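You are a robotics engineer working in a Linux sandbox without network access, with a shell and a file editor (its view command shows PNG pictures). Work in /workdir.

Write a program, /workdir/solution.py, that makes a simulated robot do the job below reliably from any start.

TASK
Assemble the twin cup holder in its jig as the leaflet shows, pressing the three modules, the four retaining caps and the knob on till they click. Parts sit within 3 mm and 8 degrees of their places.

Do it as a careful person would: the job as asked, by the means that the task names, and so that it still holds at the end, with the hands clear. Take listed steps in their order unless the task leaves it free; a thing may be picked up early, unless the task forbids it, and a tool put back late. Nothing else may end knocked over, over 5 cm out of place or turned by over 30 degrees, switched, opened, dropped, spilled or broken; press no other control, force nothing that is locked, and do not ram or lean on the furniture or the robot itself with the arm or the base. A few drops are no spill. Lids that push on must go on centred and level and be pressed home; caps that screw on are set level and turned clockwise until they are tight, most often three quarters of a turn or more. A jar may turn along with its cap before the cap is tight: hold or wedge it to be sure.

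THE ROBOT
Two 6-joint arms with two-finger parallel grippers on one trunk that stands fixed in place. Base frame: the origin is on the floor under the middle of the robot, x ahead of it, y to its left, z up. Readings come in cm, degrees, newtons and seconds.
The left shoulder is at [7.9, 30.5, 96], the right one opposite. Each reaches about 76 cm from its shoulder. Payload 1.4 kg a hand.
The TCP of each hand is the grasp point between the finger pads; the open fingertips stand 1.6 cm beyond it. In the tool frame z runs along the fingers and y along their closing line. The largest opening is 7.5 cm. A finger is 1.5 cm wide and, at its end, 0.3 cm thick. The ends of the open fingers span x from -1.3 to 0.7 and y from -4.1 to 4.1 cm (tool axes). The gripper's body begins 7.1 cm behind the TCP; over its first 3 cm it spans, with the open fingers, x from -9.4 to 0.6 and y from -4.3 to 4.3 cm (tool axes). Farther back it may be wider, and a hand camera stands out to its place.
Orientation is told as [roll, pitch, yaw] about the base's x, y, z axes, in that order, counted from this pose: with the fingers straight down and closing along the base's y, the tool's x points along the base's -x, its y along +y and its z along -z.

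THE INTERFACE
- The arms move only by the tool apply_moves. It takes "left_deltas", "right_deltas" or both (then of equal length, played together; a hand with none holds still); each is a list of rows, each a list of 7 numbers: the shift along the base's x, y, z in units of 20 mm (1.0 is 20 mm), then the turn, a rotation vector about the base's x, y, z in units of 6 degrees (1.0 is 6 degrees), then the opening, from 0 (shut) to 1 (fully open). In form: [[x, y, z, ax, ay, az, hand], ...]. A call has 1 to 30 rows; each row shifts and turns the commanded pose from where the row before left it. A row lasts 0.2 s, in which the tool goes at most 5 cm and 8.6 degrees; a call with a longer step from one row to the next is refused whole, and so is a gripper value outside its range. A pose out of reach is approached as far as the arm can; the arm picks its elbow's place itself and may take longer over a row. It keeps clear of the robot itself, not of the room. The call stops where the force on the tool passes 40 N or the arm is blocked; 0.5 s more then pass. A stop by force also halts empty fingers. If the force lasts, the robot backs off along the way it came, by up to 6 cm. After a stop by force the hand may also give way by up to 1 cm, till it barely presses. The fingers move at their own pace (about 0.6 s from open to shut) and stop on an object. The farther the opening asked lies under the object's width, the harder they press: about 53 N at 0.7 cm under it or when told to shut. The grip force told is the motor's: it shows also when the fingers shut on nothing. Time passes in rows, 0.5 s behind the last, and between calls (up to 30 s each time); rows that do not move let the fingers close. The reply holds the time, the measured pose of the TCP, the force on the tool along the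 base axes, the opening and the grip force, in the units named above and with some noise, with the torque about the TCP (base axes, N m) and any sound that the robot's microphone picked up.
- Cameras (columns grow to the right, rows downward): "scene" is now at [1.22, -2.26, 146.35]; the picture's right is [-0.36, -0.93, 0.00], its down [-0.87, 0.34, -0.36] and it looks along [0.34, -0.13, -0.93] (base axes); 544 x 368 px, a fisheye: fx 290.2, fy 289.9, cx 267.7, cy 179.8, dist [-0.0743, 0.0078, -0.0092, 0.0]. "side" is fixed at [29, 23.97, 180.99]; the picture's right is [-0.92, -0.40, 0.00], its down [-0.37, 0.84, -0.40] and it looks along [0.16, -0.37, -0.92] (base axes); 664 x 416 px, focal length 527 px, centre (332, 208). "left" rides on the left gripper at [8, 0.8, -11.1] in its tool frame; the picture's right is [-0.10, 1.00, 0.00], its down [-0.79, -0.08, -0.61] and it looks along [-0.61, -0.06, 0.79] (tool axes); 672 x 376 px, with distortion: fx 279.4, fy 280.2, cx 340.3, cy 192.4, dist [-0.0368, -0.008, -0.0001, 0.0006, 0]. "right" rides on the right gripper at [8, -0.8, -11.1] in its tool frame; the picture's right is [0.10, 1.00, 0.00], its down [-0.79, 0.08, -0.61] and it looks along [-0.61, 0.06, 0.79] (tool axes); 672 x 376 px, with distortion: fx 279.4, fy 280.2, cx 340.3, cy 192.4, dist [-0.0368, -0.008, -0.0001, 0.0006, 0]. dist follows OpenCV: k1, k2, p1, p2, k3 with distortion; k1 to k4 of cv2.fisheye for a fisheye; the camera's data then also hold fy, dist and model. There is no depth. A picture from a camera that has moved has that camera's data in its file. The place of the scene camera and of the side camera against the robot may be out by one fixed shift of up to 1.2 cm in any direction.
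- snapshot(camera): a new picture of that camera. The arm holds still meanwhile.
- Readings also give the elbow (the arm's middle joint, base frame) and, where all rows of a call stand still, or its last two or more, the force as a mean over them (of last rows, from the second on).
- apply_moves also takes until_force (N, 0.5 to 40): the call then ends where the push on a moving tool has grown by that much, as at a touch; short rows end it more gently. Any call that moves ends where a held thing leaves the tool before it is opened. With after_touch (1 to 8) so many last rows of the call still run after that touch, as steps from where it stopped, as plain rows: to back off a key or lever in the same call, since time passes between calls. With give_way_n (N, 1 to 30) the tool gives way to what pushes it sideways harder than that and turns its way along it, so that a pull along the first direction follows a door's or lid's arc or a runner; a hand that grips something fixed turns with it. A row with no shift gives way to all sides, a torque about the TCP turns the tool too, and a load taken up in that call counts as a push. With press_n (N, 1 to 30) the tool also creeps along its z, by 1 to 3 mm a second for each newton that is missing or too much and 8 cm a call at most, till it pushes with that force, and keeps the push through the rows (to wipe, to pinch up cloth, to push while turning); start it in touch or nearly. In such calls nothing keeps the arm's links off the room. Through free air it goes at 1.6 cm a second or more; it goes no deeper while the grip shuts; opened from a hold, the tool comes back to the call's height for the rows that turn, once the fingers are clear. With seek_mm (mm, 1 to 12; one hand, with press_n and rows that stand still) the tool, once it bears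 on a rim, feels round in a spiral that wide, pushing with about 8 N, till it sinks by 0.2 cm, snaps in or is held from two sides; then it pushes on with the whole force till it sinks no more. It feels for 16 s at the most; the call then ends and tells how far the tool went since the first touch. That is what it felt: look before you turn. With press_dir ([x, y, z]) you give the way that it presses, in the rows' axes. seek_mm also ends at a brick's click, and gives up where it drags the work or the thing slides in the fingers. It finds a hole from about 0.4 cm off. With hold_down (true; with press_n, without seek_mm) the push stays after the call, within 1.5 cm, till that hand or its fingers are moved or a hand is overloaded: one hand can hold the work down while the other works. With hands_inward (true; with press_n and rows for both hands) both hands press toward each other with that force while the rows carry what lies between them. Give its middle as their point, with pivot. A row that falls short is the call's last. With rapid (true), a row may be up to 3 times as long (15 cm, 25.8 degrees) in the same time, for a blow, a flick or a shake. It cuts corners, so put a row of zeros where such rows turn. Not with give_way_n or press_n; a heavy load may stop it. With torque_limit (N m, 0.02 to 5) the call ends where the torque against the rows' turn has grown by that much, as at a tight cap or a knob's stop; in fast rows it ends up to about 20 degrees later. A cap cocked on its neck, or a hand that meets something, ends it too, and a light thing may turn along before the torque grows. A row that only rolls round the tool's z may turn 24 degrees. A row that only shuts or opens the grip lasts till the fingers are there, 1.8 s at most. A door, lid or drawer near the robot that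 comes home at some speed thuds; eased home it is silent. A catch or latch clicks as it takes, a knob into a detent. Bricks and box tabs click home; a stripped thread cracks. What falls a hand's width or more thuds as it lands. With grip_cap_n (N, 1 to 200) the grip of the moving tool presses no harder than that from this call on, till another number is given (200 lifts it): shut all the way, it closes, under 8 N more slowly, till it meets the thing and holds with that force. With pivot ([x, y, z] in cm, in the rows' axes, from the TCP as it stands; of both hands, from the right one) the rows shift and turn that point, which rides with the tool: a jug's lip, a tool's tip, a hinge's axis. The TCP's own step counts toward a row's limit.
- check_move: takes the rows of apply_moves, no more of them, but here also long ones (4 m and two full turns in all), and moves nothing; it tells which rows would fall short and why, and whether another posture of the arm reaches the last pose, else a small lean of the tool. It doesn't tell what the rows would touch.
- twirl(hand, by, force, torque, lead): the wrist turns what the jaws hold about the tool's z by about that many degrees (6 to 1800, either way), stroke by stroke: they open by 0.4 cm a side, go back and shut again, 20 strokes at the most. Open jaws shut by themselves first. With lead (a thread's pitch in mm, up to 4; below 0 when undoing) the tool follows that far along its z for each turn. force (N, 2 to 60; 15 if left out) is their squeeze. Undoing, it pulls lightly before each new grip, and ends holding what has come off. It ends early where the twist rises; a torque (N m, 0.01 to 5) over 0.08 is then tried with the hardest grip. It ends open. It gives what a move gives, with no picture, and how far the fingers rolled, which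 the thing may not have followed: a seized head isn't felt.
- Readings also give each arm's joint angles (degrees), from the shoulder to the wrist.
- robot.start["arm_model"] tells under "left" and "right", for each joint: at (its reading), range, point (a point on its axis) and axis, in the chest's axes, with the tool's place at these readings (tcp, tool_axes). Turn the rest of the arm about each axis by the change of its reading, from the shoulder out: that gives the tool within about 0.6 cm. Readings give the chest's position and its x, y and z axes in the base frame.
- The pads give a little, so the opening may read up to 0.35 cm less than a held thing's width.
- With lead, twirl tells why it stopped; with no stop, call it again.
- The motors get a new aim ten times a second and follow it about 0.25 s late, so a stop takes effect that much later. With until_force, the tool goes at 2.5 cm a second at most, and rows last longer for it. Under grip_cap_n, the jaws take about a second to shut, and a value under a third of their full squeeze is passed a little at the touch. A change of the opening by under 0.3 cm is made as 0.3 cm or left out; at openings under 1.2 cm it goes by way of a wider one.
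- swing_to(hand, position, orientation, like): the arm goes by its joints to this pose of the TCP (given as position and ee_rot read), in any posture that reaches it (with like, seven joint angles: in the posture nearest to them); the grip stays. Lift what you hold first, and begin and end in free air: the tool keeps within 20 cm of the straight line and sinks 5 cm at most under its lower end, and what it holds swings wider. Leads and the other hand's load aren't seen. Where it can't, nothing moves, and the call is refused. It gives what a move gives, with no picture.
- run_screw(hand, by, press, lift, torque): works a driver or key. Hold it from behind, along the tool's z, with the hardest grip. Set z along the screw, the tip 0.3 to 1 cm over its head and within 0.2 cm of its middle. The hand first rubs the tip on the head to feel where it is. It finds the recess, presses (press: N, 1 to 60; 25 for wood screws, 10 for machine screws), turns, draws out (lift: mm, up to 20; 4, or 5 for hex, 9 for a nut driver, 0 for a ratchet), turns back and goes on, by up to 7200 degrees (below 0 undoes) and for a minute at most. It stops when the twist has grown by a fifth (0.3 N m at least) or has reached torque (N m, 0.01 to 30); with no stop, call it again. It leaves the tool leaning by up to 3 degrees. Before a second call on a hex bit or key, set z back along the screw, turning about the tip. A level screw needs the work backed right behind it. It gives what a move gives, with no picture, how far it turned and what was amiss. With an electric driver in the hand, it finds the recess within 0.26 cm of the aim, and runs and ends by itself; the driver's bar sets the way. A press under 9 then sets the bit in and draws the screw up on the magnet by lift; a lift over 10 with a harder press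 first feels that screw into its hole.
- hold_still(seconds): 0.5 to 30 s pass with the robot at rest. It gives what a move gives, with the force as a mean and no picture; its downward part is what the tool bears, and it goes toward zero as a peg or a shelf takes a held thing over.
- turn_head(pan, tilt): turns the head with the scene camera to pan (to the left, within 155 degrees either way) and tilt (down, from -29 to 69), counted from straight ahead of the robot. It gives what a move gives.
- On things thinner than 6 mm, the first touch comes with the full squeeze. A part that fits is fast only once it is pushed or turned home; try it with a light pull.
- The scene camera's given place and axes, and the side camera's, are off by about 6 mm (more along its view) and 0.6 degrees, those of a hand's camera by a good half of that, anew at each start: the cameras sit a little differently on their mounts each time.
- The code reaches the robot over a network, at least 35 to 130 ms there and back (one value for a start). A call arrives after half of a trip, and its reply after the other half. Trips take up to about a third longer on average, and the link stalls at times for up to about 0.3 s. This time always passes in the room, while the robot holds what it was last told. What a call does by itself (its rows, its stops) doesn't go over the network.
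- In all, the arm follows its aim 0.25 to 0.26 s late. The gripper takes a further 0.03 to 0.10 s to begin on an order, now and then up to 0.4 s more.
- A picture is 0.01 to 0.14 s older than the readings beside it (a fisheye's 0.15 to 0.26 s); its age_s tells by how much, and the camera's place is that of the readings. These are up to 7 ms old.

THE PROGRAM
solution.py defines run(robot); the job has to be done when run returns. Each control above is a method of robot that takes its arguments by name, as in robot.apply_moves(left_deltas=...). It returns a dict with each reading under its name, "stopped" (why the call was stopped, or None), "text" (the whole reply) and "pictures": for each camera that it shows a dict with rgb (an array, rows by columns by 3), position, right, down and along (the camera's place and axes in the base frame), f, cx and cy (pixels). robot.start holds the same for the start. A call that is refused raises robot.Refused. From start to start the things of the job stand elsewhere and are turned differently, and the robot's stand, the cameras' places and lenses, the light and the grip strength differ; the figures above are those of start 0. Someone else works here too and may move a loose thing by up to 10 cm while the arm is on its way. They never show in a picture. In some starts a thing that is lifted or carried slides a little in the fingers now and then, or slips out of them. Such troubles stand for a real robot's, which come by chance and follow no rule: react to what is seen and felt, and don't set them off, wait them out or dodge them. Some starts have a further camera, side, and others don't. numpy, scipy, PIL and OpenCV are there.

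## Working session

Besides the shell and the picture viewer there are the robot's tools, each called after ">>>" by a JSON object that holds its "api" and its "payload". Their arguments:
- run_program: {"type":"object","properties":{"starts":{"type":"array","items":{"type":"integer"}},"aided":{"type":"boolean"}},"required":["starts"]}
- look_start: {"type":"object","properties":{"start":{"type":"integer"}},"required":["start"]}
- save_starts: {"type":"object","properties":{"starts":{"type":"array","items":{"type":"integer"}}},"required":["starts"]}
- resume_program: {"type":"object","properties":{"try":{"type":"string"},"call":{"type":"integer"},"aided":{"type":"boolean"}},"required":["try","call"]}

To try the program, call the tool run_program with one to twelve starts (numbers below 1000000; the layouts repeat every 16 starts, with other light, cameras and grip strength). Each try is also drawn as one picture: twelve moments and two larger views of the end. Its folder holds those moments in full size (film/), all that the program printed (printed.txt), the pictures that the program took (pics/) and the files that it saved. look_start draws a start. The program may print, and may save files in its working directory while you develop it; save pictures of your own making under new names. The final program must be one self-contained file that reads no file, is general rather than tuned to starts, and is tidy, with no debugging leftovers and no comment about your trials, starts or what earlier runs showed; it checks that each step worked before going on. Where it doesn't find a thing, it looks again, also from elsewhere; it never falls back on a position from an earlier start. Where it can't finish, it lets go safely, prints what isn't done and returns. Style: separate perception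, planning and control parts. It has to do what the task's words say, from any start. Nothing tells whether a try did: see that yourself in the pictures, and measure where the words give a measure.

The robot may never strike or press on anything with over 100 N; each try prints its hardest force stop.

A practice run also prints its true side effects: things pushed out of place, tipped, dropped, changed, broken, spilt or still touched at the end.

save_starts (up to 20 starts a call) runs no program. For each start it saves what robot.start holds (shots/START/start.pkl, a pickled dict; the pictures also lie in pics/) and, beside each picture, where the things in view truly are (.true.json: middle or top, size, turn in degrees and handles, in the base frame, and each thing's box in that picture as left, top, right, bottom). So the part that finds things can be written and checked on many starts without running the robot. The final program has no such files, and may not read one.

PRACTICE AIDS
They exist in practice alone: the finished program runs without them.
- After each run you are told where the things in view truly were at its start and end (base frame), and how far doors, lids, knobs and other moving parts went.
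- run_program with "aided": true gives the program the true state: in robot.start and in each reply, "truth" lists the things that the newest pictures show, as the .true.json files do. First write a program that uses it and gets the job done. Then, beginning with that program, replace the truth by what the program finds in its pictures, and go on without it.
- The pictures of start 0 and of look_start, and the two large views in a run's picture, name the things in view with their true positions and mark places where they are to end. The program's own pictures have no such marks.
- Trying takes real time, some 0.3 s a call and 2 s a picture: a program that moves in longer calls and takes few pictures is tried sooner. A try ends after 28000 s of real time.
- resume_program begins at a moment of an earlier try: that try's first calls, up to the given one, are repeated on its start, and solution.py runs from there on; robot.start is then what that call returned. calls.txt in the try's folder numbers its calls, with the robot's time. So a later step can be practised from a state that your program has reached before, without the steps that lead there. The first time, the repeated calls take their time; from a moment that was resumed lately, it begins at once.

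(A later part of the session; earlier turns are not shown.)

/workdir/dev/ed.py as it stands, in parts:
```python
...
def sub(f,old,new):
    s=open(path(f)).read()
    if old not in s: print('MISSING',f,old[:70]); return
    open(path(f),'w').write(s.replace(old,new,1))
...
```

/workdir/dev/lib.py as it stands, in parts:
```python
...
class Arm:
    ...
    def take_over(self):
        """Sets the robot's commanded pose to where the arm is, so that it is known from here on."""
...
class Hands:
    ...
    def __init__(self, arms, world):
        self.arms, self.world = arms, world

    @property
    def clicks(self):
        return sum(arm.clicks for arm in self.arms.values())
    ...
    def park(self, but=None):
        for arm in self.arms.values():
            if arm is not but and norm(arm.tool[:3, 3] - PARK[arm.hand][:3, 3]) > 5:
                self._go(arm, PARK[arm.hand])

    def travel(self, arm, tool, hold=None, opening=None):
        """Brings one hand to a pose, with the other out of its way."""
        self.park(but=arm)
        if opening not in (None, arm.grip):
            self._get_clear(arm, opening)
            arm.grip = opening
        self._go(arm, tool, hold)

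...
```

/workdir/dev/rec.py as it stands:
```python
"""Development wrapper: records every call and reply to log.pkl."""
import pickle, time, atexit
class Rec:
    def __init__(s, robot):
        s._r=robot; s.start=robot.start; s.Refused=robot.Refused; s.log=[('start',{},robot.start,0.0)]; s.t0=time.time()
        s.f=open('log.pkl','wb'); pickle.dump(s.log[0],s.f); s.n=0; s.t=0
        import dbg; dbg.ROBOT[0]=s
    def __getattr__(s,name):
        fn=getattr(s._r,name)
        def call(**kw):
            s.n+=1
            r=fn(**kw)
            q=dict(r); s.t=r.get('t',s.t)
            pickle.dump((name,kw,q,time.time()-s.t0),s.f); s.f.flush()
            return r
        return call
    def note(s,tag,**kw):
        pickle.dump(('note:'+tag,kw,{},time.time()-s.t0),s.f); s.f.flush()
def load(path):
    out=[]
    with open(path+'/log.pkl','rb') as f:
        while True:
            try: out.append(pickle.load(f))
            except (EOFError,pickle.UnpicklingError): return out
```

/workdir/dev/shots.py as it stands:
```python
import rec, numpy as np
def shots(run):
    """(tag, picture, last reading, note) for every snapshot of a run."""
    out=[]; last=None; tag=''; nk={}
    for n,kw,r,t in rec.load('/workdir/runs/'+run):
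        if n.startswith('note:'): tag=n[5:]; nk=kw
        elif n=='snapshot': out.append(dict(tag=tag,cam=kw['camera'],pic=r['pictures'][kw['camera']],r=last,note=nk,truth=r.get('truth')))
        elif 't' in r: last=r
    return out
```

```bash
cd /workdir/dev; cat src/80_fit.py
```

```text
# ======================================================================================
# Control: fitting a held part
# ======================================================================================

DOWN = -Z_AXIS
CLICK_FORCES = (10, 18, 24, 29, 33, 37, 41)


class Fitter:
    """Brings a held part into its place. The arm is soft, so the housing's walls can guide the part."""

    INSET = 0.25
    # For parts that go in level: how well they are aimed, and how deep they are once they have found their way.
    LEVEL = {"mat": (0.15, 0.6), "ring": (0.08, 0.3), "bezel": (0.06, 0.5), "cap": (0.06, 0.3), "knob": (0.06, 0.3),
             "dimmer": (0.06, 0.35), "lamp": (0.06, 0.35), "charger": (0.06, 0.35)}
    # The attempts in which a part goes in corner first.
    TILTED = {"grip finger": range(6), "ring": (0, 1, 3, 4), "dimmer": (2, 5), "lamp": (2, 5), "charger": (2, 5)}

    def __init__(self, hold, move, hands, watcher):
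        self.hold, self.arm, self.kind = hold, hold.arm, hold.part.kind
        self.hands, self.watcher, self.space = hands, watcher, hands.space(hold.part)
        self.goal, self.release = move.goal, move.release
        self.mouth, self.clicks = lifted(self.goal, self.kind.entry), hands.clicks

    @property
    def clicked(self):
        return self.kind.clicks and self.hands.clicks > self.clicks

    def offset(self, point=(0, 0, 0)):
        """Where a point of the part is, in the part's axes, from where it is as the part enters."""
        return carry(inverse(self.mouth) @ self.hold.now, point) - point

    def above(self, more=0.0):
        """The tool's pose with the part clear over its place."""
        return lifted(self.mouth, 0.9 + more) @ inverse(self.hold.pose)

    def _close_in(self):
        """Comes down from well above the place, once the housing and the part have shown together."""
        for aside, more in ((0, 3), (0, 6), (6, 4), (-6, 4)):
            stand = shift(*aside * self.watcher.world.housing[:3, 1]) @ self.above(more)
            if self.space.cost(self.arm.hand, stand[None], lift=0.0)[0] >= NEVER:
                continue
            self.hands.travel(self.arm, stand, self.hold)
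            anchored, held = self.watcher.over_housing(self.hold, 1.5, 0.8)
            if self.kind.flat and not held:
                raise Setback(f"a {self.kind.name} does not sit in the fingers as it should")
            if anchored:
                if self.space.collides(self.arm.hand, self.above()):
                    raise Setback(f"a {self.kind.name} has slid too far in the fingers")
                self.arm.slide(self.above(2.0 * bool(aside)))
                return
        raise Setback("the housing can't be made out")

    def _hover(self, landing, point, height, tolerance):
        """Brings the part to where the shoulder alone will lower it to a pose."""
        held = self.hold.pose @ shift(*point)
        start = self.arm.arc(landing @ inverse(self.hold.pose), held[:3, 3], height) @ held
        return self.arm.trim(held, start, tolerance)

    def _touch(self, point, depth, force=1.0):
        """Lowers the part till a point of it is so deep, or till it rests on something."""
        on_tool = carry(self.hold.pose, point)
        self.arm.lower(on_tool, self.offset(point)[2] + depth, force)
        if self.offset(point)[2] > 0.05 - depth / 2:
            self.arm.lower(on_tool, self.offset(point)[2] + depth, force + 1.2)

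    def _sink(self, force):
        """Pushes the part straight down to where it is let go."""
        arm, now = self.arm, self.hold.now
        end = lifted(self.goal, self.release - 0.1)
        tools = straight(now, end, 0.45) @ inverse(self.hold.pose)
        arm.push(arm.readings_for(tools), [force * DOWN] * len(tools), self.hold.pose[:3, 3])

    def _sound(self):
        """Rests the part on the housing beside its place: one camera alone can't tell how far away it is."""
        level, point = self.watcher.world.top_level(), self.hold.pose[:3, 3]
        spot = plan_sounding(self.space, self.hold, self.goal, level)
        if spot is not None:
            high = self.above()[2, 3]
            self.arm.slide(lifted(spot, self.mouth[2, 3] + 0.9 - level) @ inverse(self.hold.pose), 0.15)
            self._hover(spot, np.zeros(3), 0.8, 0.2)
            self.arm.lower(point, self.hold.now[2, 3] - level + 0.2, 2.0)
            self.watcher.resting(self.hold, level)
            self.arm.slide(lifted(self.arm.tool, high - self.arm.tool[2, 3]), 0.2)
            self.arm.slide(self.above(), 0.15)

    def _corners(self):
        """The corners that may go first, those best that the arm reaches with ease, by the fingers and in view."""
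        def drawback(signs):
            tool = self.mouth @ self.kind.tilted(signs) @ inverse(self.hold.pose)
            favoured = tool[:3, 0] @ self.mouth[:3, :2] + carry(inverse(self.hold.pose), PAD)[:2] * self.kind.flat
            return self.space.posture_cost(self.arm.hand, tool)[0] - favoured @ signs
        ranked = sorted(self.kind.corners, key=drawback)
        return [np.array(signs) for signs in ranked[:2] if drawback(signs) < drawback(ranked[0]) + 8]

    def _corner_first(self, signs):
        """Dips one corner of the tilted part into the pocket, slides it against the walls and rights it."""
        arm, way, corner = self.arm, np.r_[signs, 0.0], self.kind.corner(signs)
        dip, weight = (0.4, 0.3) if self.kind.flat else (0.15, 1.0)

        def at(height, share, inset=0.0):
            return self.mouth @ shift(*(height * Z_AXIS - inset * way)) @ self.kind.tilted(signs, share)

        self._hover(at(0.05 - dip, 1, self.INSET), corner, 0.4 + dip, 0.12)
        log(' hover', signs, self.offset(corner) * (*signs, 1))  #dbg
        self._touch(corner, dip)
        inside = -self.offset(corner)[:2] * signs
        log(' touch', self.offset(corner) * (*signs, 1))  #dbg
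        if inside.min() < 0.03 or inside.max() > 0.55:
            return
        point, push = carry(self.hold.pose, corner), self.mouth[:3, :3] @ unit(way)
        for force in (2.3, 3.3, 4.3):
            step = arm.wrist_step(point, self.mouth[:3, :2] @ (signs * (inside + 0.03)) + 0.1 * weight * DOWN)
            step[[1, 5]] = max(step[1], 0.05), 0
            forces = np.outer((1.5, 1.5, 2, 2.5), weight * DOWN) + np.outer((0.5, 0.9, 1, 1), force * push)
            arm.push([arm.q + step] * 4, forces, point, 0)
            inside = -self.offset(corner)[:2] * signs
            log(' bias', force, self.offset(corner) * (*signs, 1))  #dbg
            if inside.max() < 0:
                break
        if inside.min() < -0.7:
            return
        heights = self.offset(corner)[2] - weight * np.array([0.03, 0.08, 0.15, 0.25, 0.4])
        poses = np.array([at(height, share) for height, share in zip(heights, (0.8, 0.6, 0.4, 0.2, 0))])
        arm.push(arm.readings_for(poses @ inverse(self.hold.pose)),
                 3 * weight * DOWN + np.outer((1, 1, 0.9, 0.6, 0.2), min(force, 3) * push), point, 0)
        log(' right', self.offset())  #dbg
        self._sink(1 + 2 * weight)
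        log(' sunk', self.offset())  #dbg

    def _level(self, aside):
        """Lowers the level part, aimed so far aside, and stirs it if it comes to rest too high."""
        origin, (tolerance, deep) = np.zeros(3), self.LEVEL[self.kind.name]
        self._hover(self.mouth @ shift(*aside), origin, 0.35, tolerance)
        log(' hover', self.offset())  #dbg
        self._touch(origin, deep + 0.1)
        log(' touch', self.offset())  #dbg
        for radius in (0.15, 0.25):
            if self.offset()[2] > -deep:
                self.arm.stir(self.hold.pose[:3, 3], radius, 1.5, 0.5 * (self.kind.shape.radius > 6))
                log(' stir', self.offset())  #dbg
        if 0.2 + self.release - self.kind.entry < self.offset()[2] < -deep:
            self._sink(2.0)
            log(' sunk', self.offset())  #dbg

    def _seen_inside(self):
        """Whether the picture shows the part within its place."""
        self.arm.relax()
        self.watcher.over_housing(self.hold)
        offset = self.offset()
        log(' seen', offset)  #dbg
        return norm(offset[:2]) < (0.7 if offset[2] < -1.2 else 0.35) and offset[2] < -min(0.3, 0.5 * self.kind.entry)

    def _astride(self):
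        """Whether a cap or the knob has got past the tip of its post. A hard push would flick it off the tip."""
        if self.offset()[2] > -0.52 and not self.arm.press(self.hold.pose[:3, 3], CLICK_FORCES[:1], self.goal[2, 3]):
            self.watcher.over_housing(self.hold)
            log(' astride', self.offset())  #dbg
        return self.clicked or self.offset()[2] < -0.52

    def insert(self):
        """Tries till the part has gone in, and brings it down to where it may be let go."""
        self._close_in()
        aside = np.zeros(2)
        for attempt in range(6):
            self.watcher.over_housing(self.hold)
            if not self.kind.flat and attempt % 3 == 0:
                self._sound()
                self.watcher.over_housing(self.hold)
            if attempt in self.TILTED.get(self.kind.name, ()):
                corners = self._corners()
                self._corner_first(corners[attempt % len(corners)])
            else:
                self._level(aside)
            seen = self._seen_inside()
            seen = self.clicked or (seen and (not self.kind.stud or self._astride()))
            log('ATTEMPT', self.kind.name, attempt, 'tilt' if attempt in self.TILTED.get(self.kind.name, ()) else 'level', seen)  #dbg
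            if seen:
                if self.offset()[2] > 0.7 + self.release - self.kind.entry and not self.clicked:
                    self._sink(2.0)
                    log(' resunk', self.offset())  #dbg
                return
            aside = -0.1 * unit(self.offset()[:2])
            self.arm.slide(self.above(), 0.2)
        raise Setback(f"a {self.kind.name} won't go into its place")
```

```bash
cd /workdir/dev; awk '$1>=925 && $1<=1600' ../runs/027_start92/out.txt | grep -vE "trim|anchor" | cut -c1-170
```

```text
928   held #202 .90 61 [-.07 .06 -.05 .04 .19 -.05]
938  set [.21 -.01 .03 -.04 -.29 .04]
940 plan charger left  lean 50 35 cost 9.11 place None .00 pad [.00 .00 2.90]
950   locate charger #203  .90 19.10 .22 [.07 -.52 .23 -.33 .58 -.28]
954  at [.16 -.15 .12 -.14 -.53 -.13]
955  grip 2.31 2.40
957   held #204 .86 58 [-.08 -.03 -.05 .02 .06 -.04]
962   HALT stopped in row 22 (left hand): the held thing left the tool; the commanded pose is now the measured one [-1.11 2.53 .47 .89 -4.01 -42.20]
966 SETBACK Halted('stopped in row 22 (left hand): the held thing left the tool; the commanded pose is now the measured one')
970   cand charger .63 .69 [-13.46 -7.76 -4.61] False
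970 plan charger right  lean 5 5 cost 14.20 place None .00 pad [.00 -.00 2.00]
980   locate charger #206  .76 1.64 .30 [-.01 -.03 -.66 -1.22 .05 .00]
1004  at [-1.92 -1.22 -2.28 1.25 1.83 -2.07]
1004  grip .00 2.00
1008 SETBACK Setback('the grip missed a charger')
1008 plan charger left  lean 20 20 cost 14.38 place None .00 pad [.00 .00 2.00]
1018   locate charger #208 A .43 2.29 1.00 [-.05 .06 .08 76.23 -43.85 14.55]
1021 RELOOK
1021   locate charger #210 A .63 2.26 1.00 [-.07 .07 .09 75.98 -43.62 14.46]
1021 plan charger left  lean 50 30 cost 19.66 place None .00 pad [.00 .00 2.00]
1027   locate charger #211  .62 .00 1.00 [-.27 .07 .05 -1.02 -1.28 -1.45]
1032  at [-.20 .03 -.04 -.01 .30 -.04]
1033  grip 3.92 4.00
1035   slipped .27 .36
1035   held #212 .27 62 [.04 .00 .03 -.04 -.00 .06]
1046  set [.23 .11 -.07 .09 .06 .25]
1049 plan charger right  lean 50 35 cost 9.03 place None .00 pad [.00 .00 2.90]
1059   locate charger #213  .76 20.55 1.00 [.36 .03 -.06 .06 -.76 -5.56]
1073  at [-.67 -.46 -.03 .03 .25 -.96]
1074  grip 1.89 2.00
1076   slipped .49 .63
1076   held #214 .49 51 [-.11 .05 -.08 .02 .17 .04]
1086  set [.97 .72 -.14 .10 1.12 1.04]
1088 plan charger right  lean 10 10 cost 1.37 place 0 .50 pad [.00 .00 2.00]
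1091   locate charger #216 A .74 9.88 1.00 [-.20 .23 -.20 -.92 .52 1.40]
1113  at [-1.26 -.70 -2.31 .34 -.90 -.82]
1114  grip .00 2.00
1117 SETBACK Setback('the grip missed a charger')
1117 plan charger right  lean 10 10 cost 1.39 place 0 .50 pad [.00 .00 2.00]
1124   locate charger #218 A .86 .01 1.00 [-.43 -.85 .46 46.97 -76.36 -1.72]
1124 plan charger right  lean 50 35 cost 11.33 place None .00 pad [.00 .00 2.90]
1133   locate charger #219  .73 5.50 1.00 [-3.38 -1.84 -.11 91.07 -154.64 -.17]
1133 plan charger right  lean 15 15 cost 14.00 place None .00 pad [.00 .00 2.00]
1138   locate charger #221 A .71 2.27 1.00 [-.03 -.08 -.19 .12 .35 .38]
1144  at [-.50 -.40 .06 -.72 .42 -.54]
1145  grip 2.31 2.40
1147   slipped .55 .39
1147   held #222 .55 98 [-.11 .04 -.06 .04 .08 .02]
1152  set [.75 .30 -.03 .44 -.06 1.03]
1156 plan charger left  lean 50 35 cost 9.08 place None .00 pad [.00 .00 2.90]
1166   locate charger #223  .82 17.15 1.00 [-.21 -.33 -.15 -.72 .45 -.29]
1170  at [-.24 .04 -.04 .09 .55 -.22]
1171  grip 2.31 2.40
1172   held #224 .78 60 [-.06 -.03 -.05 .01 -.09 -.03]
1184  set [.07 .33 .04 .49 -.27 .27]
1188 plan charger right  lean 10 10 cost 1.98 place 0 .50 pad [.00 .00 2.00]
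1198   locate charger #225  .74 9.87 1.00 [-.15 .39 -.19 -.65 .72 .64]
1216  at [-.89 -.55 .11 -.45 -.52 -1.14]
1217  grip 1.93 2.00
1219   held #226 .73 60 [-.03 .07 -.01 .00 .04 .05]
1224   held #228 .73 60 [-.02 -.02 .00 -.01 .02 .01]
1226   held #230 .67 60 [.00 -.00 .01 -.00 -.00 .00]
1238   held #232 .54 59 [-.02 .00 -.01 .00 .01 -.00]
1238   resting -.13 -.79
1244   held #234 .59 59 [.05 .00 .03 .00 .00 -.00]
1257  hover [-.24 .26 .59]
1261  touch [-.48 .84 -.10]
1265  stir [-.64 1.29 -.07]
1269  stir [-.95 1.85 -.07]
1269   held #236 .54 59 [.00 -.00 .00 .00 .01 -.00]
1269  seen [-.95 1.91 .14]
1269 ATTEMPT charger 0 level False
1274   held #238 .55 60 [-.02 -.01 -.01 .00 .01 -.00]
1286  hover [-.12 .15 .53]
1289  touch [-.43 .79 -.06]
1293  stir [-.64 1.21 -.04]
1297  stir [-.91 1.69 -.03]
1298   held #240 .53 60 [-.02 .01 -.01 -.00 .01 .00]
1298  seen [-.99 1.93 .33]
1298 ATTEMPT charger 1 level False
1302   held #242 .48 60 [.03 .01 .02 -.00 .00 .00]
1317  hover [1.00 -1.00] [-.34 -.35 .06]
1318  touch [-.38 -.70 -.22]
1319   held #244 .43 60 [-.02 .01 -.01 -.00 .01 .00]
1319  seen [-.73 1.13 .36]
1319 ATTEMPT charger 2 tilt False
1322   held #246 .70 60 [.02 -.00 .02 -.00 .00 -.00]
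1326   held #248 .47 60 [-.03 -.00 -.01 .00 .01 -.00]
1326   resting -.06 -.79
1332   held #250 .53 60 [.03 -.01 .02 .00 .00 -.01]
1344  hover [-.12 .34 .85]
1348  touch [-.30 .78 -.04]
1352  stir [-.47 1.17 -.05]
1356  stir [-.69 1.61 -.02]
1356   held #252 .52 60 [-.04 .00 -.02 -.00 .02 -.00]
1356  seen [-1.02 1.93 .41]
1356 ATTEMPT charger 3 level False
1360   held #254 .55 60 [.03 .01 .02 .00 .00 .00]
1373  hover [-.13 .15 .69]
1376  touch [-.29 .72 -.05]
1380  stir [-.48 1.16 -.04]
1384  stir [-.75 1.55 .01]
1385   held #256 .53 60 [-.04 -.00 -.02 .00 .01 -.00]
1385  seen [-.96 1.94 .52]
1385 ATTEMPT charger 4 level False
1389   held #258 .53 60 [.01 .00 .01 .00 .01 -.00]
1403  hover [1.00 1.00] [-.36 .08 .74]
1404  touch [-.44 .35 -.05]
1405   held #260 .55 60 [-.01 -.00 -.00 .00 .01 -.00]
1405  seen [-.75 1.24 .85]
1405 ATTEMPT charger 5 tilt False
1416  set [.66 .80 -.09 .41 .22 1.67]
1419 SETBACK Setback("a charger won't go into its place")
1419 plan charger right  lean 10 10 cost 2.34 place 0 1.00 pad [.00 .00 2.00]
1422   locate charger #262 A .63 11.65 1.00 [.09 -.00 -.32 -.36 .88 -.28]
1435  at [-.99 -.68 .08 -.55 .97 -.61]
1436  grip 2.27 2.40
1438   slipped .62 .27
1438   held #263 .62 77 [-.00 -.01 .01 .01 .07 -.02]
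1442   slipped .68 .39
1442   held #265 .68 77 [-.00 .00 -.01 .02 .17 -.05]
1444   held #267 .45 77 [.01 -.00 .00 .00 .02 -.01]
1453   held #269 .56 77 [-.03 -.00 -.02 .00 .00 -.00]
1453   resting -.03 -.81
1458   held #271 .56 77 [.06 -.01 .05 -.00 .00 -.00]
1459  hover [.00 .10 .25]
1462  touch [-.02 .21 -.10]
1466  stir [-.19 .60 -.07]
1470  stir [-.17 .83 -.06]
1471   held #273 .56 75 [.00 -.01 .01 .00 -.00 -.00]
1471  seen [-.60 1.67 .53]
1471 ATTEMPT charger 0 level False
1474   held #275 .65 77 [-.01 .00 .00 .00 .00 -.00]
1481  hover [-.01 .03 .26]
1484  touch [-.24 .60 -.11]
1488  stir [-.22 .65 -.10]
1492  stir [-.28 .93 -.07]
1493   held #277 .45 77 [-.02 .00 -.00 .00 .01 .00]
1493  seen [-.62 1.83 .62]
1493 ATTEMPT charger 1 level False
1496   held #279 .62 77 [.01 .00 .01 -.00 .00 -.00]
1501  hover [-1.00 -1.00] [-.15 -.45 .18]
1503  touch [-.14 -.54 -.27]
1504  bias 2.30 [.05 .04 -.38]
1506  right [.01 .03 -.83]
1507  sunk [-.02 .08 -.80]
1508   held #281 .49 61 [-.01 .00 -.01 -.00 .02 .00]
1508  seen [.03 .09 -.81]
1508 ATTEMPT charger 2 tilt True
1511   placed #283 .64 .73 122 [.05 -.02 1.16 -1.29 2.06 1.16]
1529  poke right .40 12.50 [-.24 .82 1.17]
1530  press 10 3.27 [-4.9, -.9, 11.2] 0 [-.06 2.78 3.97 -2.33 -.38 -.31]
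1531  press 18 3.27 [-.8, .3, 18.9] 0 [-.08 4.78 5.84 -3.63 -.33 -.07]
1533  press 24 3.32 [-3.7, -2.1, 25.7] 0 [-.09 6.38 7.40 -5.49 -.38 .05]
1534  press 29 2.88 [-1.2, -.4, 28.8] 0 [-.06 7.56 7.60 -6.91 -.46 .22]
1536   HALT stopped in row 4 (right hand): the arm was blocked (hand on something outside); the commanded pose is now the measured one [-.12 9.78 9.30 -9.70 -.47 .41]
1540   placed #286 .42 .62 136 [.03 .03 .73 -1.06 2.02 -.13]
1552  poke right .40 12.50 [.13 -.35 .60]
1554  press 10 2.68 [.2, -.7, 10.2] 0 [-.01 3.75 2.07 -.63 -.32 -.25]
1555  press 18 2.59 [.5, 1.3, 17.7] 0 [-.06 5.89 3.35 -.85 -.11 -.19]
1556   TEXT heard snap
1556  press 24 2.05 [.7, .7, 23.4] 1 [-.12 7.27 4.06 -.97 -.33 -.12]
1560 DONE charger
1560 STATE 921 cpu 88.81 MB 408
1560 plan ring right  lean 15 15 cost 2.34 place 1 .00 pad [-3.51 2.02 .59]
1564   locate ring #289 A .76 1.00 .30 [-.08 -.06 .02 -.03 .00 -.00]
1573  at [.06 .14 -.27 .27 .27 .55]
1574  grip .49 .60
1576   slipped .69 .72
1576   held #290 .69 343 [.06 .01 -.06 .03 -.36 -.01]
1581   slipped .41 .85
1581   held #292 .85 361 [.53 .10 .34 -3.92 2.96 1.02]
1584   held #294 .90 360 [-.01 -.01 -.00 .21 -.08 -.06]
1591  hover [-1.00 -1.00] [-.40 -.46 .42]
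1593  touch [-.31 -.14 -.36]
1594  bias 2.30 [-.02 .17 -.47]
1596  bias 3.30 [.04 .14 -.48]
1597  right [-.11 -.22 -.44]
1598  sunk [-.11 -.17 -.44]
1599   held #296 .89 357 [-.01 -.03 -.04 .95 .40 -.33]
1599  seen [-.10 -.11 -.37]
1599 ATTEMPT ring 0 tilt True
```

```bash
cd /workdir/dev; cat > /tmp/resid.py <<'E'
from dv import *
def resid(run,h,spans):
    L=rec.load('/workdir/runs/'+run); cmd=None; out=[]; ev=[]
    for n,kw,r,t in L:
        if 't' not in r: continue
        if n=='swing_to' and kw['hand']==h: cmd=np.array(kw['position'],float)
        if n=='apply_moves' and h+'_deltas' in kw and cmd is not None and not r['stopped']:
            cmd=cmd+2*np.array(kw[h+'_deltas'])[:,:3].sum(0)
            if len(kw[h+'_deltas'])>12: out.append([r['t'],*(cmd-r[h+'_position'])])
        if r.get('stopped') and h+'_deltas' not in kw and cmd is not None: print('  other hand stopped at',r['t'],'this hand cmd-measured',cmd-r[h+'_position'])
    out=np.array(out)
    for a,b in spans:
        m=(out[:,0]>a)&(out[:,0]<b); print(run,h,a,b,m.sum(),np.median(out[m,1:],0))
resid('027_start92','right',[(0,960),(962,1530),(1540,2700)])
resid('027_start92','left',[(0,960),(970,1530),(1540,2150),(2160,2700)])
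resid('027_start98','right',[(0,560),(562,738),(745,2000)])
E
python - < /tmp/resid.py
```

```text
  other hand stopped at 962.0 this hand cmd-measured [-0.62 -0.28  0.07]
027_start92 right 0 960 44 [-0.05 -0.07 -0.55]
027_start92 right 962 1530 35 [-0.52 -0.34 -0.37]
027_start92 right 1540 2700 84 [-0.46 -0.21 -1.5 ]
  other hand stopped at 1535.6 this hand cmd-measured [-0.05 -0.06  0.01]
  other hand stopped at 2152.6 this hand cmd-measured [0.01 0.03 0.  ]
027_start92 left 0 960 23 [-0.06  0.02 -0.46]
027_start92 left 970 1530 7 [-0.2  -0.08 -0.35]
027_start92 left 1540 2150 3 [-0.48 -0.51 -0.62]
027_start92 left 2160 2700 0 [nan nan nan]
  other hand stopped at 562.1 this hand cmd-measured [-0.64 -0.1   0.15]
027_start98 right 0 560 15 [ 0.25 -0.05 -0.34]
027_start98 right 562 738 6 [-0.07 -0.25  1.77]
027_start98 right 745 2000 84 [-0.27 -0.   -0.95]
numpy/_core/fromnumeric.py:3860: RuntimeWarning: Mean of empty slice.
  return _methods._mean(a, axis=axis, dtype=dtype,
numpy/_core/_methods.py:136: RuntimeWarning: invalid value encountered in divide
  ret = um.true_divide(
```

```bash
cd /workdir/dev; cat ed.py; cat > /tmp/e.py <<'E'
from ed import *
sub('72','''        self.arms, self.world = arms, world

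    @property
    def clicks''','''        self.arms, self.world, self.busy = arms, world, None

    @property
    def clicks''')
sub('72','''        self.park(but=arm)
        if opening''','''        self.park(but=arm)
        if arm is not self.busy:    # a stop of the other arm resets this one's commanded pose, too
            self.busy = arm
            arm.take_over()
        if opening''')
E
python - < /tmp/e.py; awk '$1>=1285 && $1<=2270' ../runs/027_start95/out.txt | grep -vE "trim|anchor" | cut -c1-150
```

```text
import glob
def path(f): return glob.glob('/workdir/dev/src/'+f+'*')[0]
def sub(f,old,new):
    s=open(path(f)).read()
    if old not in s: print('MISSING',f,old[:70]); return
    open(path(f),'w').write(s.replace(old,new,1))
def between(f,a,b,new):
    s=open(path(f)).read()
    try: i=s.index(a); j=s.index(b,i) if b else len(s)
    except ValueError: print('MISSING',f,a[:50],b and b[:40]); return
    open(path(f),'w').write(s[:i]+new+s[j:])
1287  stir [-.04 .06 -.02]
1291  stir [.03 .18 -.01]
1292   held #282 .92 25 [-.00 -.00 -.00 -.00 .00 -.00]
1292  seen [.02 -.06 -.23]
1292 ATTEMPT cap 0 level False
1294   held #284 .96 25 [-.01 -.00 -.01 .00 .00 .00]
1295  hover [-.07 .21 .40]
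1296  touch [.07 -.06 -.65]
1298  sunk [.10 -.03 -.77]
1299   held #286 .92 25 [-.00 -.00 -.00 -.00 .00 -.00]
1299  seen [.08 -.01 -.67]
1299 ATTEMPT cap 1 level True
1300  press 10 1.85 [-7.0, -1.0, 11.1] 0 [.30 3.93 3.08 -1.24 4.00 -.06]
1302  press 18 1.89 [-3.7, -.5, 19.7] 0 [.32 6.96 4.08 -1.08 7.70 .09]
1303  press 24 .06 [3.7, -4.2, 18.4] 0 [1.34 6.47 5.49 5.32 10.02 -.25]
1310   placed #288 .09 .14 35 [.00 -.00 .66 .04 .01 .00]
1315   placed #290 .16 .16 62 [-.00 .01 1.08 -.05 -.00 .00]
1318   placed #292 .25 .25 69 [.00 -.00 .32 -.28 .16 .00]
1322   placed #294 .10 .17 65 [.00 .01 .38 -.03 .22 .00]
1322 SETBACK Setback('a cap is not where it should be')
1326   cand cap .81 .47 [19.08 -1.96 -5.59] True
1326   cand cap .71 .24 [9.25 10.96 -5.42] False
1326 plan cap right  lean 50 25 cost 29.00 place None .00 pad [.00 .00 .40]
1333   locate cap #296  .72 1.00 .24 [.07 -.15 -.03 -.32 -.14 -.00]
1333 plan cap right drag lean 38 38 cost 54.26 place None .00 pad [-.16 .19 -.50]
1338   TEXT right hand out of reach, approached as far as the arm can row 1 (row 1: the arm can't take that pose from this posture; short by .8 cm and
1338   HALT out of reach [7.74 -26.67 33.12 -3.34 -45.20 -59.78]
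1345   locate cap #297  .00 1.00 .30 [.00 .00 .00 .00 .00 .00]
1348 RELOOK
1348   locate cap #298  .00 1.00 .30 [.00 .00 .00 .00 .00 .00]
1348 SETBACK Setback('a cap is not where it should be')
1354   cand cap .56 .04 [9.26 10.96 -5.37] False
1358   cand cap .54 .04 [9.26 10.96 -5.37] False
1367   cand cap .54 .04 [9.26 10.96 -5.37] False
1367   cand cap .12 .16 [16.00 10.89 -5.24] False
1416   cand cap .90 .48 [19.16 -1.91 -5.55] True
1416   cand cap .54 .04 [9.26 10.96 -5.37] False
1416   cand cap .52 .03 [-11.36 28.71 -5.13] False
1416   cand cap .47 .04 [2.92 26.20 -5.48] False
1416   cand cap .46 .01 [16.40 26.39 -5.34] False
1416   cand cap .45 .09 [-38.69 15.04 -5.15] False
1416   cand cap .45 .06 [27.90 4.06 -5.20] True
1416   cand cap .45 .02 [12.19 28.65 -5.53] False
1416   cand cap .45 .09 [-1.26 26.86 -5.46] False
1416   cand cap .43 .06 [-8.91 28.25 -5.17] False
1416   cand cap .42 .02 [-12.55 27.66 -5.39] False
1416   cand cap .39 .05 [-9.88 26.37 -5.26] False
1416   cand cap .32 .02 [-14.36 25.86 -5.24] False
1416   cand cap .12 .04 [14.60 10.84 -5.23] False
1451   cand cap .94 1.00 [-10.08 -4.08 2.19] True
1451   cand cap .90 1.00 [9.92 -4.32 2.25] True
1451   cand cap .48 1.00 [7.15 -2.74 1.54] False
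1451   cand cap .45 1.00 [-7.26 -3.15 1.87] False
1451   cand cap .45 1.00 [-5.34 -3.54 3.05] False
1451   cand cap .42 1.00 [1.02 -4.02 3.19] False
1451   cand cap .42 1.00 [-6.91 -.21 -4.40] False
1451   cand cap .41 1.00 [-4.16 -.21 -4.14] False
1451   cand cap .41 1.00 [4.45 1.25 -4.46] True
1451   cand cap .40 1.00 [-.52 -4.21 2.41] True
1451   cand cap .40 1.00 [7.29 .28 -4.18] False
1451   cand cap .40 1.00 [-10.53 3.63 2.37] False
1451   cand cap .38 1.00 [4.48 -.38 -4.48] False
1451   cand cap .37 1.00 [-7.73 4.04 3.14] False
1451   cand cap .36 1.00 [-3.37 -1.25 2.25] False
1451   cand cap .36 1.00 [-2.75 1.63 2.43] False
1451   cand cap .35 1.00 [2.68 .53 -3.61] True
1451   cand cap .34 1.00 [1.19 4.01 3.17] False
1451   cand cap .34 1.00 [10.31 2.91 3.16] False
1451   cand cap .31 1.00 [10.33 5.62 2.34] False
1451   cand cap .30 1.00 [6.46 2.08 1.85] False
1451   cand cap .29 1.00 [9.03 -1.16 3.11] False
1526   cand cap .89 .48 [19.16 -1.91 -5.55] True
1526   cand cap .60 .05 [9.31 10.85 -5.27] False
1526   cand cap .59 .07 [-10.39 28.69 -5.10] False
1526   cand cap .56 .05 [-1.09 27.49 -5.40] False
1526   cand cap .51 .08 [3.91 28.55 -5.15] False
1526   cand cap .49 .17 [-23.98 25.06 -5.39] False
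1526   cand cap .47 .10 [-5.87 26.36 -5.40] False
1526   cand cap .47 .04 [2.92 26.20 -5.48] False
1526   cand cap .47 .02 [-4.46 27.64 -5.21] False
1526   cand cap .46 .06 [15.47 26.30 -5.41] False
1526   cand cap .46 .09 [8.45 26.23 -5.43] False
1526   cand cap .45 .09 [-38.69 15.04 -5.15] False
1526   cand cap .44 .02 [12.19 28.65 -5.53] False
1526   cand cap .43 .07 [-18.33 25.01 -5.39] False
1526   cand cap .42 .15 [31.90 -17.74 -5.24] False
1526   cand cap .42 .02 [-12.55 27.66 -5.39] False
1526   cand cap .38 .06 [27.90 4.06 -5.20] True
1526   cand cap .36 .01 [-16.70 26.83 -5.47] False
1526   cand cap .33 .06 [10.30 28.60 -5.28] False
1526   cand cap .33 .02 [-14.36 25.86 -5.24] False
1526   cand cap .32 .05 [-9.88 26.37 -5.26] False
1526   cand cap .29 .06 [-8.91 28.25 -5.17] False
1526   cand cap .12 .04 [14.60 10.84 -5.23] False
1558   locate cap #330 A .83 1.00 .05 [.19 .10 -.22 -.06 .09 -.41]
1558 plan cap right drag lean 23 23 cost 49.00 place None .00 pad [-1.37 -.07 .78]
1562   locate cap #332 A .82 1.00 .30 [.08 .09 -.13 -.04 .06 1.37]
1576  on 2.50 [-.30 -.14 -.62 -.19 1.01 -.13]
1577  dragged 1.00 [-.55 -2.78 -.44 -.30 1.41 -.24] [-.00 -4.50 .00]
1579  dragged 1.00 [-.80 -5.10 -.90 -.99 1.78 -.34] [-.00 -4.50 .00]
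1586   cand cap .45 .10 [8.91 11.50 -5.37] False
1592   cand cap .54 .15 [8.93 11.14 -5.28] False
1602   cand cap .54 .15 [8.93 11.14 -5.28] False
1652   cand cap .86 .45 [19.12 -1.99 -5.55] True
1652   cand cap .54 .15 [8.93 11.14 -5.28] False
1652   cand cap .53 .03 [15.66 28.24 -5.22] False
1652   cand cap .50 .19 [15.41 26.34 -5.47] False
1652   cand cap .50 .09 [-12.66 27.64 -5.36] False
1652   cand cap .48 .04 [12.22 28.59 -5.51] False
1652   cand cap .47 .04 [-22.66 28.29 -5.41] False
1652   cand cap .46 .08 [-.27 28.27 -5.49] False
1652   cand cap .41 .07 [32.87 -18.33 -5.21] False
1652   cand cap .39 .02 [28.18 3.86 -5.18] True
1652   cand cap .36 .04 [2.57 25.98 -5.20] False
1652   cand cap .36 .00 [18.74 28.22 -5.21] False
1652   cand cap .34 .02 [-14.51 27.15 -5.21] False
1652   cand cap .33 .04 [-9.90 26.38 -5.28] False
1652   cand cap .28 .12 [-8.90 28.27 -5.14] False
1688   cand cap .87 1.00 [-10.00 -4.42 2.43] True
1688   cand cap .83 1.00 [9.90 -4.38 2.22] True
1688   cand cap .52 1.00 [-5.57 -3.31 2.86] False
1688   cand cap .52 1.00 [-6.91 .83 -4.23] False
1688   cand cap .44 1.00 [6.99 -2.88 1.88] False
1688   cand cap .44 1.00 [.79 -4.59 2.82] False
1688   cand cap .39 1.00 [3.01 1.13 3.04] False
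1688   cand cap .38 1.00 [10.51 3.61 2.33] False
1688   cand cap .38 1.00 [-10.50 3.85 2.23] False
1688   cand cap .38 1.00 [-.66 -4.34 2.36] True
1688   cand cap .37 1.00 [7.36 .05 -3.74] False
1688   cand cap .36 1.00 [8.86 -1.01 2.28] False
1688   cand cap .35 1.00 [5.06 -2.85 2.43] False
1688   cand cap .33 1.00 [-4.35 .31 -4.10] False
1688   cand cap .33 1.00 [4.66 .88 -4.21] True
1688   cand cap .32 1.00 [.70 4.11 2.40] False
1688   cand cap .30 1.00 [-8.94 3.31 2.38] False
1688   cand cap .30 1.00 [8.16 3.20 2.60] False
1688   cand cap .29 1.00 [2.74 .11 -3.45] False
1763   cand cap .84 .45 [19.12 -1.99 -5.55] True
1763   cand cap .53 .16 [-24.00 25.13 -5.41] False
1763   cand cap .52 .15 [8.93 11.14 -5.28] False
1763   cand cap .51 .09 [10.41 28.16 -5.46] False
1763   cand cap .50 .08 [-.27 28.27 -5.49] False
1763   cand cap .50 .09 [-12.66 27.64 -5.36] False
1763   cand cap .48 .20 [32.99 -18.13 -5.25] False
1763   cand cap .48 .19 [15.41 26.34 -5.47] False
1763   cand cap .46 .05 [15.21 28.29 -5.22] False
1763   cand cap .46 .04 [12.22 28.59 -5.51] False
1763   cand cap .45 .08 [-5.90 26.41 -5.41] False
1763   cand cap .44 .02 [28.18 3.86 -5.18] True
1763   cand cap .42 .08 [6.43 25.60 -5.28] False
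1763   cand cap .41 .26 [10.07 9.97 -5.20] False
1763   cand cap .39 .10 [-6.30 24.79 -5.34] False
1763   cand cap .38 .04 [-22.66 28.29 -5.41] False
1763   cand cap .38 .02 [-14.51 27.15 -5.21] False
1763   cand cap .36 .04 [2.57 25.98 -5.20] False
1763   cand cap .36 .02 [-18.10 26.89 -5.47] False
1763   cand cap .33 .04 [-9.90 26.38 -5.28] False
1763   cand cap .30 .00 [18.74 28.22 -5.21] False
1763   cand cap .30 .04 [-7.56 26.69 -5.48] False
1763   cand cap .29 .12 [-8.90 28.27 -5.14] False
1763 plan cap right  lean 10 10 cost 1.87 place 1 .00 pad [.00 .00 .75]
1796   locate cap #364  .89 1.00 .30 [-.13 -.17 -.15 -.03 -.00 .00]
1800  at [.03 -.03 -.07 .11 .14 -.49]
1801  grip 1.48 1.60
1803   held #365 1.00 25 [-.01 .02 -.01 -.01 -.03 -.00]
1811   held #367 .96 25 [.00 .00 .00 -.00 -.03 -.00]
1813   held #369 .96 25 [.01 .00 .01 -.00 -.00 -.00]
1820   held #371 1.00 25 [-.00 -.00 -.00 -.00 -.00 -.00]
1820   resting .08 -.92
1824   held #373 .96 25 [.01 -.00 .01 -.00 -.00 -.00]
1825  hover [.02 .05 .39]
1827  touch [.04 -.10 -.30]
1831  stir [.01 -.03 -.83]
1832   held #375 1.00 25 [-.00 -.00 -.00 -.00 -.00 -.00]
1832  seen [.07 -.03 -.87]
1832 ATTEMPT cap 0 level True
1833   TEXT heard snap
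1833  press 10 1.50 [-6.1, -.1, 10.1] 1 [.01 4.20 2.14 -.23 -3.66 -.27]
1838 DONE cap
1838 STATE 1028 cpu 362.31 MB 401
1847   locate cap #376  .47 1.00 .16 [.37 -.22 -.08 -.09 .05 .00]
1850   locate cap #377  .49 .14 .16 [-.14 1.03 .66 87.31 -21.77 .00]
1853   locate cap #378  .40 .02 .16 [1.01 -.42 .87 -89.94 3.43 .00]
1853 plan cap left drag lean 60 60 cost 32.09 place None .00 pad [1.75 -.49 1.41]
1864   locate cap #379  .35 .01 .20 [1.83 1.44 .73 89.55 9.50 -.00]
1867 RELOOK
1867   locate cap #380  .44 .07 .20 [2.14 1.44 .79 89.92 -3.73 .00]
1867 SETBACK Setback('a cap is not where it should be')
1885   cand cap .38 .13 [-23.59 27.74 -5.21] False
1885   cand cap .37 .00 [-18.78 24.33 -5.40] False
1885   cand cap .33 .09 [-23.81 25.80 -5.29] False
1888   cand cap .38 .03 [-16.24 26.79 -5.47] False
1888   cand cap .36 .09 [-23.81 25.80 -5.29] False
1888   cand cap .36 .13 [-23.59 27.74 -5.21] False
1888   cand cap .33 .00 [-18.78 24.33 -5.40] False
1893   cand cap .47 .06 [-11.30 27.74 -5.34] False
1893   cand cap .39 .09 [-23.81 25.80 -5.29] False
1893   cand cap .38 .03 [-16.24 26.79 -5.47] False
1893   cand cap .38 .13 [-23.59 27.74 -5.21] False
1893   cand cap .35 .00 [-18.78 24.33 -5.40] False
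1935   cand cap .50 .01 [28.23 4.03 -5.18] True
1935   cand cap .49 .07 [-8.44 28.61 -5.38] False
1935   cand cap .48 .04 [-.24 28.18 -5.47] False
1935   cand cap .47 .04 [-11.63 28.76 -5.17] False
1935   cand cap .46 .06 [14.99 26.05 -5.47] False
1935   cand cap .46 .02 [18.26 27.45 -5.25] False
1935   cand cap .46 .05 [11.81 28.47 -5.49] False
1935   cand cap .44 .06 [-5.46 26.63 -5.47] False
1935   cand cap .43 .18 [-2.36 24.98 -5.39] False
1935   cand cap .43 .04 [-12.69 27.69 -5.37] False
1935   cand cap .42 .01 [16.78 25.30 -5.29] False
1935   cand cap .42 .13 [-13.98 26.78 -5.48] False
1935   cand cap .40 .02 [-12.67 25.79 -5.17] False
1935   cand cap .39 .06 [-37.88 15.11 -5.19] False
1935   cand cap .39 .09 [-23.81 25.80 -5.29] False
1935   cand cap .38 .03 [-16.24 26.79 -5.47] False
1935   cand cap .36 .13 [-23.59 27.74 -5.21] False
1935   cand cap .34 .00 [-18.78 24.33 -5.40] False
1935   cand cap .22 .06 [10.64 13.01 -5.21] False
1968   cand cap .94 1.00 [10.01 4.40 2.26] True
1968   cand cap .91 1.00 [9.96 -4.45 2.45] True
1968   cand cap .80 1.00 [-10.09 -4.23 2.44] True
1968   cand cap .45 1.00 [2.87 1.20 2.98] False
1968   cand cap .45 1.00 [-6.74 -.07 -4.25] False
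1968   cand cap .44 1.00 [4.39 .06 -3.99] False
1968   cand cap .43 1.00 [-5.31 -3.46 2.85] False
1968   cand cap .42 1.00 [7.30 .01 -4.44] False
1968   cand cap .40 1.00 [-8.05 4.11 2.96] False
1968   cand cap .40 1.00 [-10.53 3.65 2.37] False
1968   cand cap .37 1.00 [-.68 -4.36 2.43] True
1968   cand cap .36 1.00 [6.94 -3.00 2.07] False
1968   cand cap .35 1.00 [8.81 -1.06 2.46] False
1968   cand cap .34 1.00 [-4.32 .24 -4.10] False
1968   cand cap .34 1.00 [.53 -4.83 3.29] False
1968   cand cap .33 1.00 [2.65 .61 -4.40] True
1968   cand cap .32 1.00 [4.37 -2.75 -3.47] False
1968   cand cap .30 1.00 [1.23 3.86 3.32] False
2043   cand cap .60 .05 [8.93 11.44 -5.27] False
2043   cand cap .57 .08 [-10.48 28.79 -5.14] False
2043   cand cap .52 .04 [-.24 28.18 -5.47] False
2043   cand cap .49 .15 [-13.51 26.83 -5.46] False
2043   cand cap .49 .11 [10.38 28.31 -5.49] False
2043   cand cap .49 .08 [8.43 26.27 -5.42] False
2043   cand cap .48 .02 [15.34 26.48 -5.39] False
2043   cand cap .47 .02 [18.26 27.45 -5.25] False
2043   cand cap .46 .16 [31.95 -17.72 -5.20] False
2043   cand cap .46 .01 [28.23 4.03 -5.18] True
2043   cand cap .45 .01 [-9.39 26.65 -5.44] False
2043   cand cap .45 .12 [-10.00 24.98 -5.39] False
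2043   cand cap .43 .07 [-8.44 28.61 -5.38] False
2043   cand cap .43 .18 [-2.36 24.98 -5.39] False
2043   cand cap .43 .04 [-5.61 26.44 -5.41] False
2043   cand cap .42 .01 [16.78 25.30 -5.29] False
2043   cand cap .41 .12 [-8.39 24.74 -5.35] False
2043   cand cap .41 .06 [-4.51 27.73 -5.23] False
2043   cand cap .39 .06 [-37.88 15.11 -5.19] False
2043   cand cap .39 .09 [-23.81 25.80 -5.29] False
2043   cand cap .38 .03 [-16.24 26.79 -5.47] False
2043   cand cap .36 .13 [-23.59 27.74 -5.21] False
2043   cand cap .34 .00 [-18.78 24.33 -5.40] False
2043   cand cap .26 .05 [2.54 11.97 -5.22] False
2043   cand cap .23 .06 [10.64 13.01 -5.21] False
2076   locate cap #408 A .70 .13 .05 [-.29 -.37 .35 60.27 -66.86 .19]
2076 plan cap right  lean 45 45 cost 44.84 place None .00 pad [.00 .00 .40]
2084   locate cap #409  .68 .11 .30 [-.05 -.13 -.02 -.15 -.04 -.00]
2090  at [-.15 .12 -.40 .39 .39 .06]
2091  grip 1.38 1.60
2092   slipped .64 .56
2092   held #410 .64 45 [-.01 .02 -.01 -.01 -.01 .01]
2104  set [.04 -.11 .19 .02 -.09 -.13]
2110   locate cap #412 A .75 1.00 .00 [.51 -.16 -.10 -.14 .01 .00]
2110 plan cap left  lean 25 50 cost 27.26 place None .00 pad [.00 .00 .75]
2121   locate cap #413  .57 .05 .30 [-.62 -.06 -.07 -.05 .41 -.00]
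2126  at [-.12 -.09 -.27 .24 .53 -.06]
2127  grip 1.46 1.60
2129   slipped .46 .48
2129   held #414 .46 48 [.06 -.04 .03 .01 .00 .00]
2140  set [.32 -.51 .11 -1.45 -.60 -.24]
2147   locate cap #415  .60 1.00 .00 [-.85 -.10 .26 .40 -.41 1.24]
2151   locate cap #417 A .67 .10 .00 [.99 .04 -.70 64.40 -63.07 -.06]
2151 plan cap right  lean 30 30 cost 7.02 place 0 .00 pad [.00 .00 .75]
2159   locate cap #419 A .66 .19 .30 [-.85 -.22 .75 -52.05 73.59 -.00]
2159 plan cap left  lean 26 50 cost 17.26 place None .00 pad [.00 .00 .75]
2168   locate cap #421 A .67 1.00 .30 [.13 .05 -.29 .47 -.66 4.66]
2173  at [-.15 .05 -.17 -.12 .46 .13]
2174  grip 1.43 1.60
2176   slipped .47 .68
2176   held #422 .68 53 [.10 .00 .07 -.01 -.10 .02]
2185  set [.09 .05 .05 -.26 .13 -.12]
2192   locate cap #423  .80 1.00 .00 [.05 -.16 -.09 -.37 .17 .00]
2192 plan cap right  lean 30 30 cost 7.09 place 0 .00 pad [.00 .00 .75]
2199   locate cap #425 A .81 1.00 .30 [.16 .06 -.13 -.10 -.23 .00]
2203  at [.20 .42 .15 .34 -.33 .30]
2204  grip 1.46 1.60
2206   held #426 .94 35 [.01 .02 .00 -.00 -.06 .00]
2212   held #428 .86 35 [-.00 .01 .00 -.00 -.01 .00]
2214   held #430 .83 35 [-.01 .00 -.00 -.00 -.00 .00]
2221   held #432 .71 35 [.00 .00 .01 .00 .00 -.00]
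2221   resting .13 -.50
2226   held #434 .74 35 [-.01 .00 -.01 .00 -.00 -.00]
2230  hover [-.06 .10 .39]
2231  touch [.02 -.02 -.23]
2235  stir [-.01 -.01 -.74]
2236   held #436 .86 35 [.01 .00 .01 .00 -.00 -.00]
2236  seen [.02 .08 -.76]
2236 ATTEMPT cap 0 level True
2238   TEXT heard snap
2238  press 10 1.66 [-1.4, -1.3, 11.3] 1 [-.02 4.99 2.34 3.71 -.27 -.16]
2243 DONE cap
2243 STATE 1211 cpu 506.28 MB 415
2243 plan knob right  lean 15 15 cost 4.31 place 0 .00 pad [.00 .00 .85]
2248   locate knob #437  .64 1.00 .30 [.18 -.26 .52 -.41 .15 -.00]
2254  at [-.16 -.06 -.13 -.02 .35 .25]
2255  grip 1.98 2.10
2256   slipped .69 .70
2256   held #438 .69 39 [-.08 .03 -.05 .00 .04 .00]
2265   slipped .62 .56
2265   held #440 .62 39 [-.05 -.02 -.04 .02 .07 .01]
2267   held #442 .67 39 [-.01 .00 -.01 .00 .01 .00]
```

```bash
cd /workdir/dev; awk '$1>=1262 && $1<=1303' ../runs/027_start95/out.txt | grep -vE "trim" | cut -c1-150; cat vf.py; python vf.py 027_start95:278,280,282,284,286,288 2.2 1 330
```

```text
1262   anchor #275 .84 308 [-.11 .10 -.22 -.23 1.51 .26]
1262   held #276 1.00 25 [-.00 .00 -.00 .00 .00 .00]
1271   anchor #277 .68 257 [.08 -.13 -.02 -.23 .66 -.10]
1271   held #278 1.00 25 [-.01 .00 -.01 .00 -.00 .00]
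1271   resting .18 -.91
1277   anchor #279 .71 301 [-.19 .12 -.15 2.13 2.94 -.01]
1277   held #280 .96 25 [.00 -.00 -.00 .00 .00 .00]
1280  hover [-.07 .12 .44]
1283  touch [-.06 .03 -.03]
1287  stir [-.04 .06 -.02]
1291  stir [.03 .18 -.01]
1292   anchor #281 .70 284 [.49 .04 .25 -2.17 1.64 .70]
1292   held #282 .92 25 [-.00 -.00 -.00 -.00 .00 -.00]
1292  seen [.02 -.06 -.23]
1292 ATTEMPT cap 0 level False
1294   anchor #283 .69 289 [-.03 -.01 -.02 .47 2.47 -.00]
1294   held #284 .96 25 [-.01 -.00 -.01 .00 .00 .00]
1295  hover [-.07 .21 .40]
1296  touch [.07 -.06 -.65]
1298  sunk [.10 -.03 -.77]
1299   anchor #285 .72 248 [-.04 -.03 -.38 -1.46 1.13 .43]
1299   held #286 .92 25 [-.00 -.00 -.00 -.00 .00 -.00]
1299  seen [.08 -.01 -.67]
1299 ATTEMPT cap 1 level True
1300  press 10 1.85 [-7.0, -1.0, 11.1] 0 [.30 3.93 3.08 -1.24 4.00 -.06]
1302  press 18 1.89 [-3.7, -.5, 19.7] 0 [.32 6.96 4.08 -1.08 7.70 .09]
1303  press 24 .06 [3.7, -4.2, 18.4] 0 [1.34 6.47 5.49 5.32 10.02 -.25]
"""python vf.py RUN idx,idx,... [half] [nomarks]: crops of the fits noted in a run"""
from dv import *
def fits(run):
    out=[]; last=None
    for n,kw,r,t in rec.load('/workdir/runs/'+run):
        if n=='snapshot': last=r['pictures'][kw['camera']]
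        if n=='note:fit':
            p=Picture(last,kw['pose']); p.covered=np.unpackbits(kw['covered'])[:p.covered.size].reshape(p.covered.shape); out.append((kw,p))
    return out
def shape(n): return HOUSING if n=='H' else KINDS[n].shape
def view(kw,p,half=None,size=330,mk=True,text=''):
    B=[(shape(n),w) for n,w in kw['bodies']]; s,w=B[0]
    M=[marks(p,a,b,c,[x for x in B if x[0] is not a]) for (a,b),c in zip(B,[(255,0,255),(0,255,0),(0,255,255)]*3)] if mk else []
    return upright(p,carry(w,s.centre),half or s.radius*1.3+1,size,M,text+kw['what'],up=(0,0,1) if abs(unit(w[:3,3]-p.pose[:3,3])[2])<.97 else -p.pose[:3,1])
if __name__=='__main__':
    ims=[]
    for spec in sys.argv[1].split('+'):
        run,idx=spec.split(':'); F=fits(run)
        for i in (range(len(F)) if idx=='all' else map(int,idx.split(','))): ims.append(view(*F[i],float(sys.argv[2]) if len(sys.argv)>2 and float(sys.argv[2]) else None,int(sys.argv[4]) if len(sys.argv)>4 else 330,len(sys.argv)<4 or sys.argv[3]=='1',f'{i} '))
    save(tiles(ims,min(len(ims),4 if len(ims)<13 else 6)))
```

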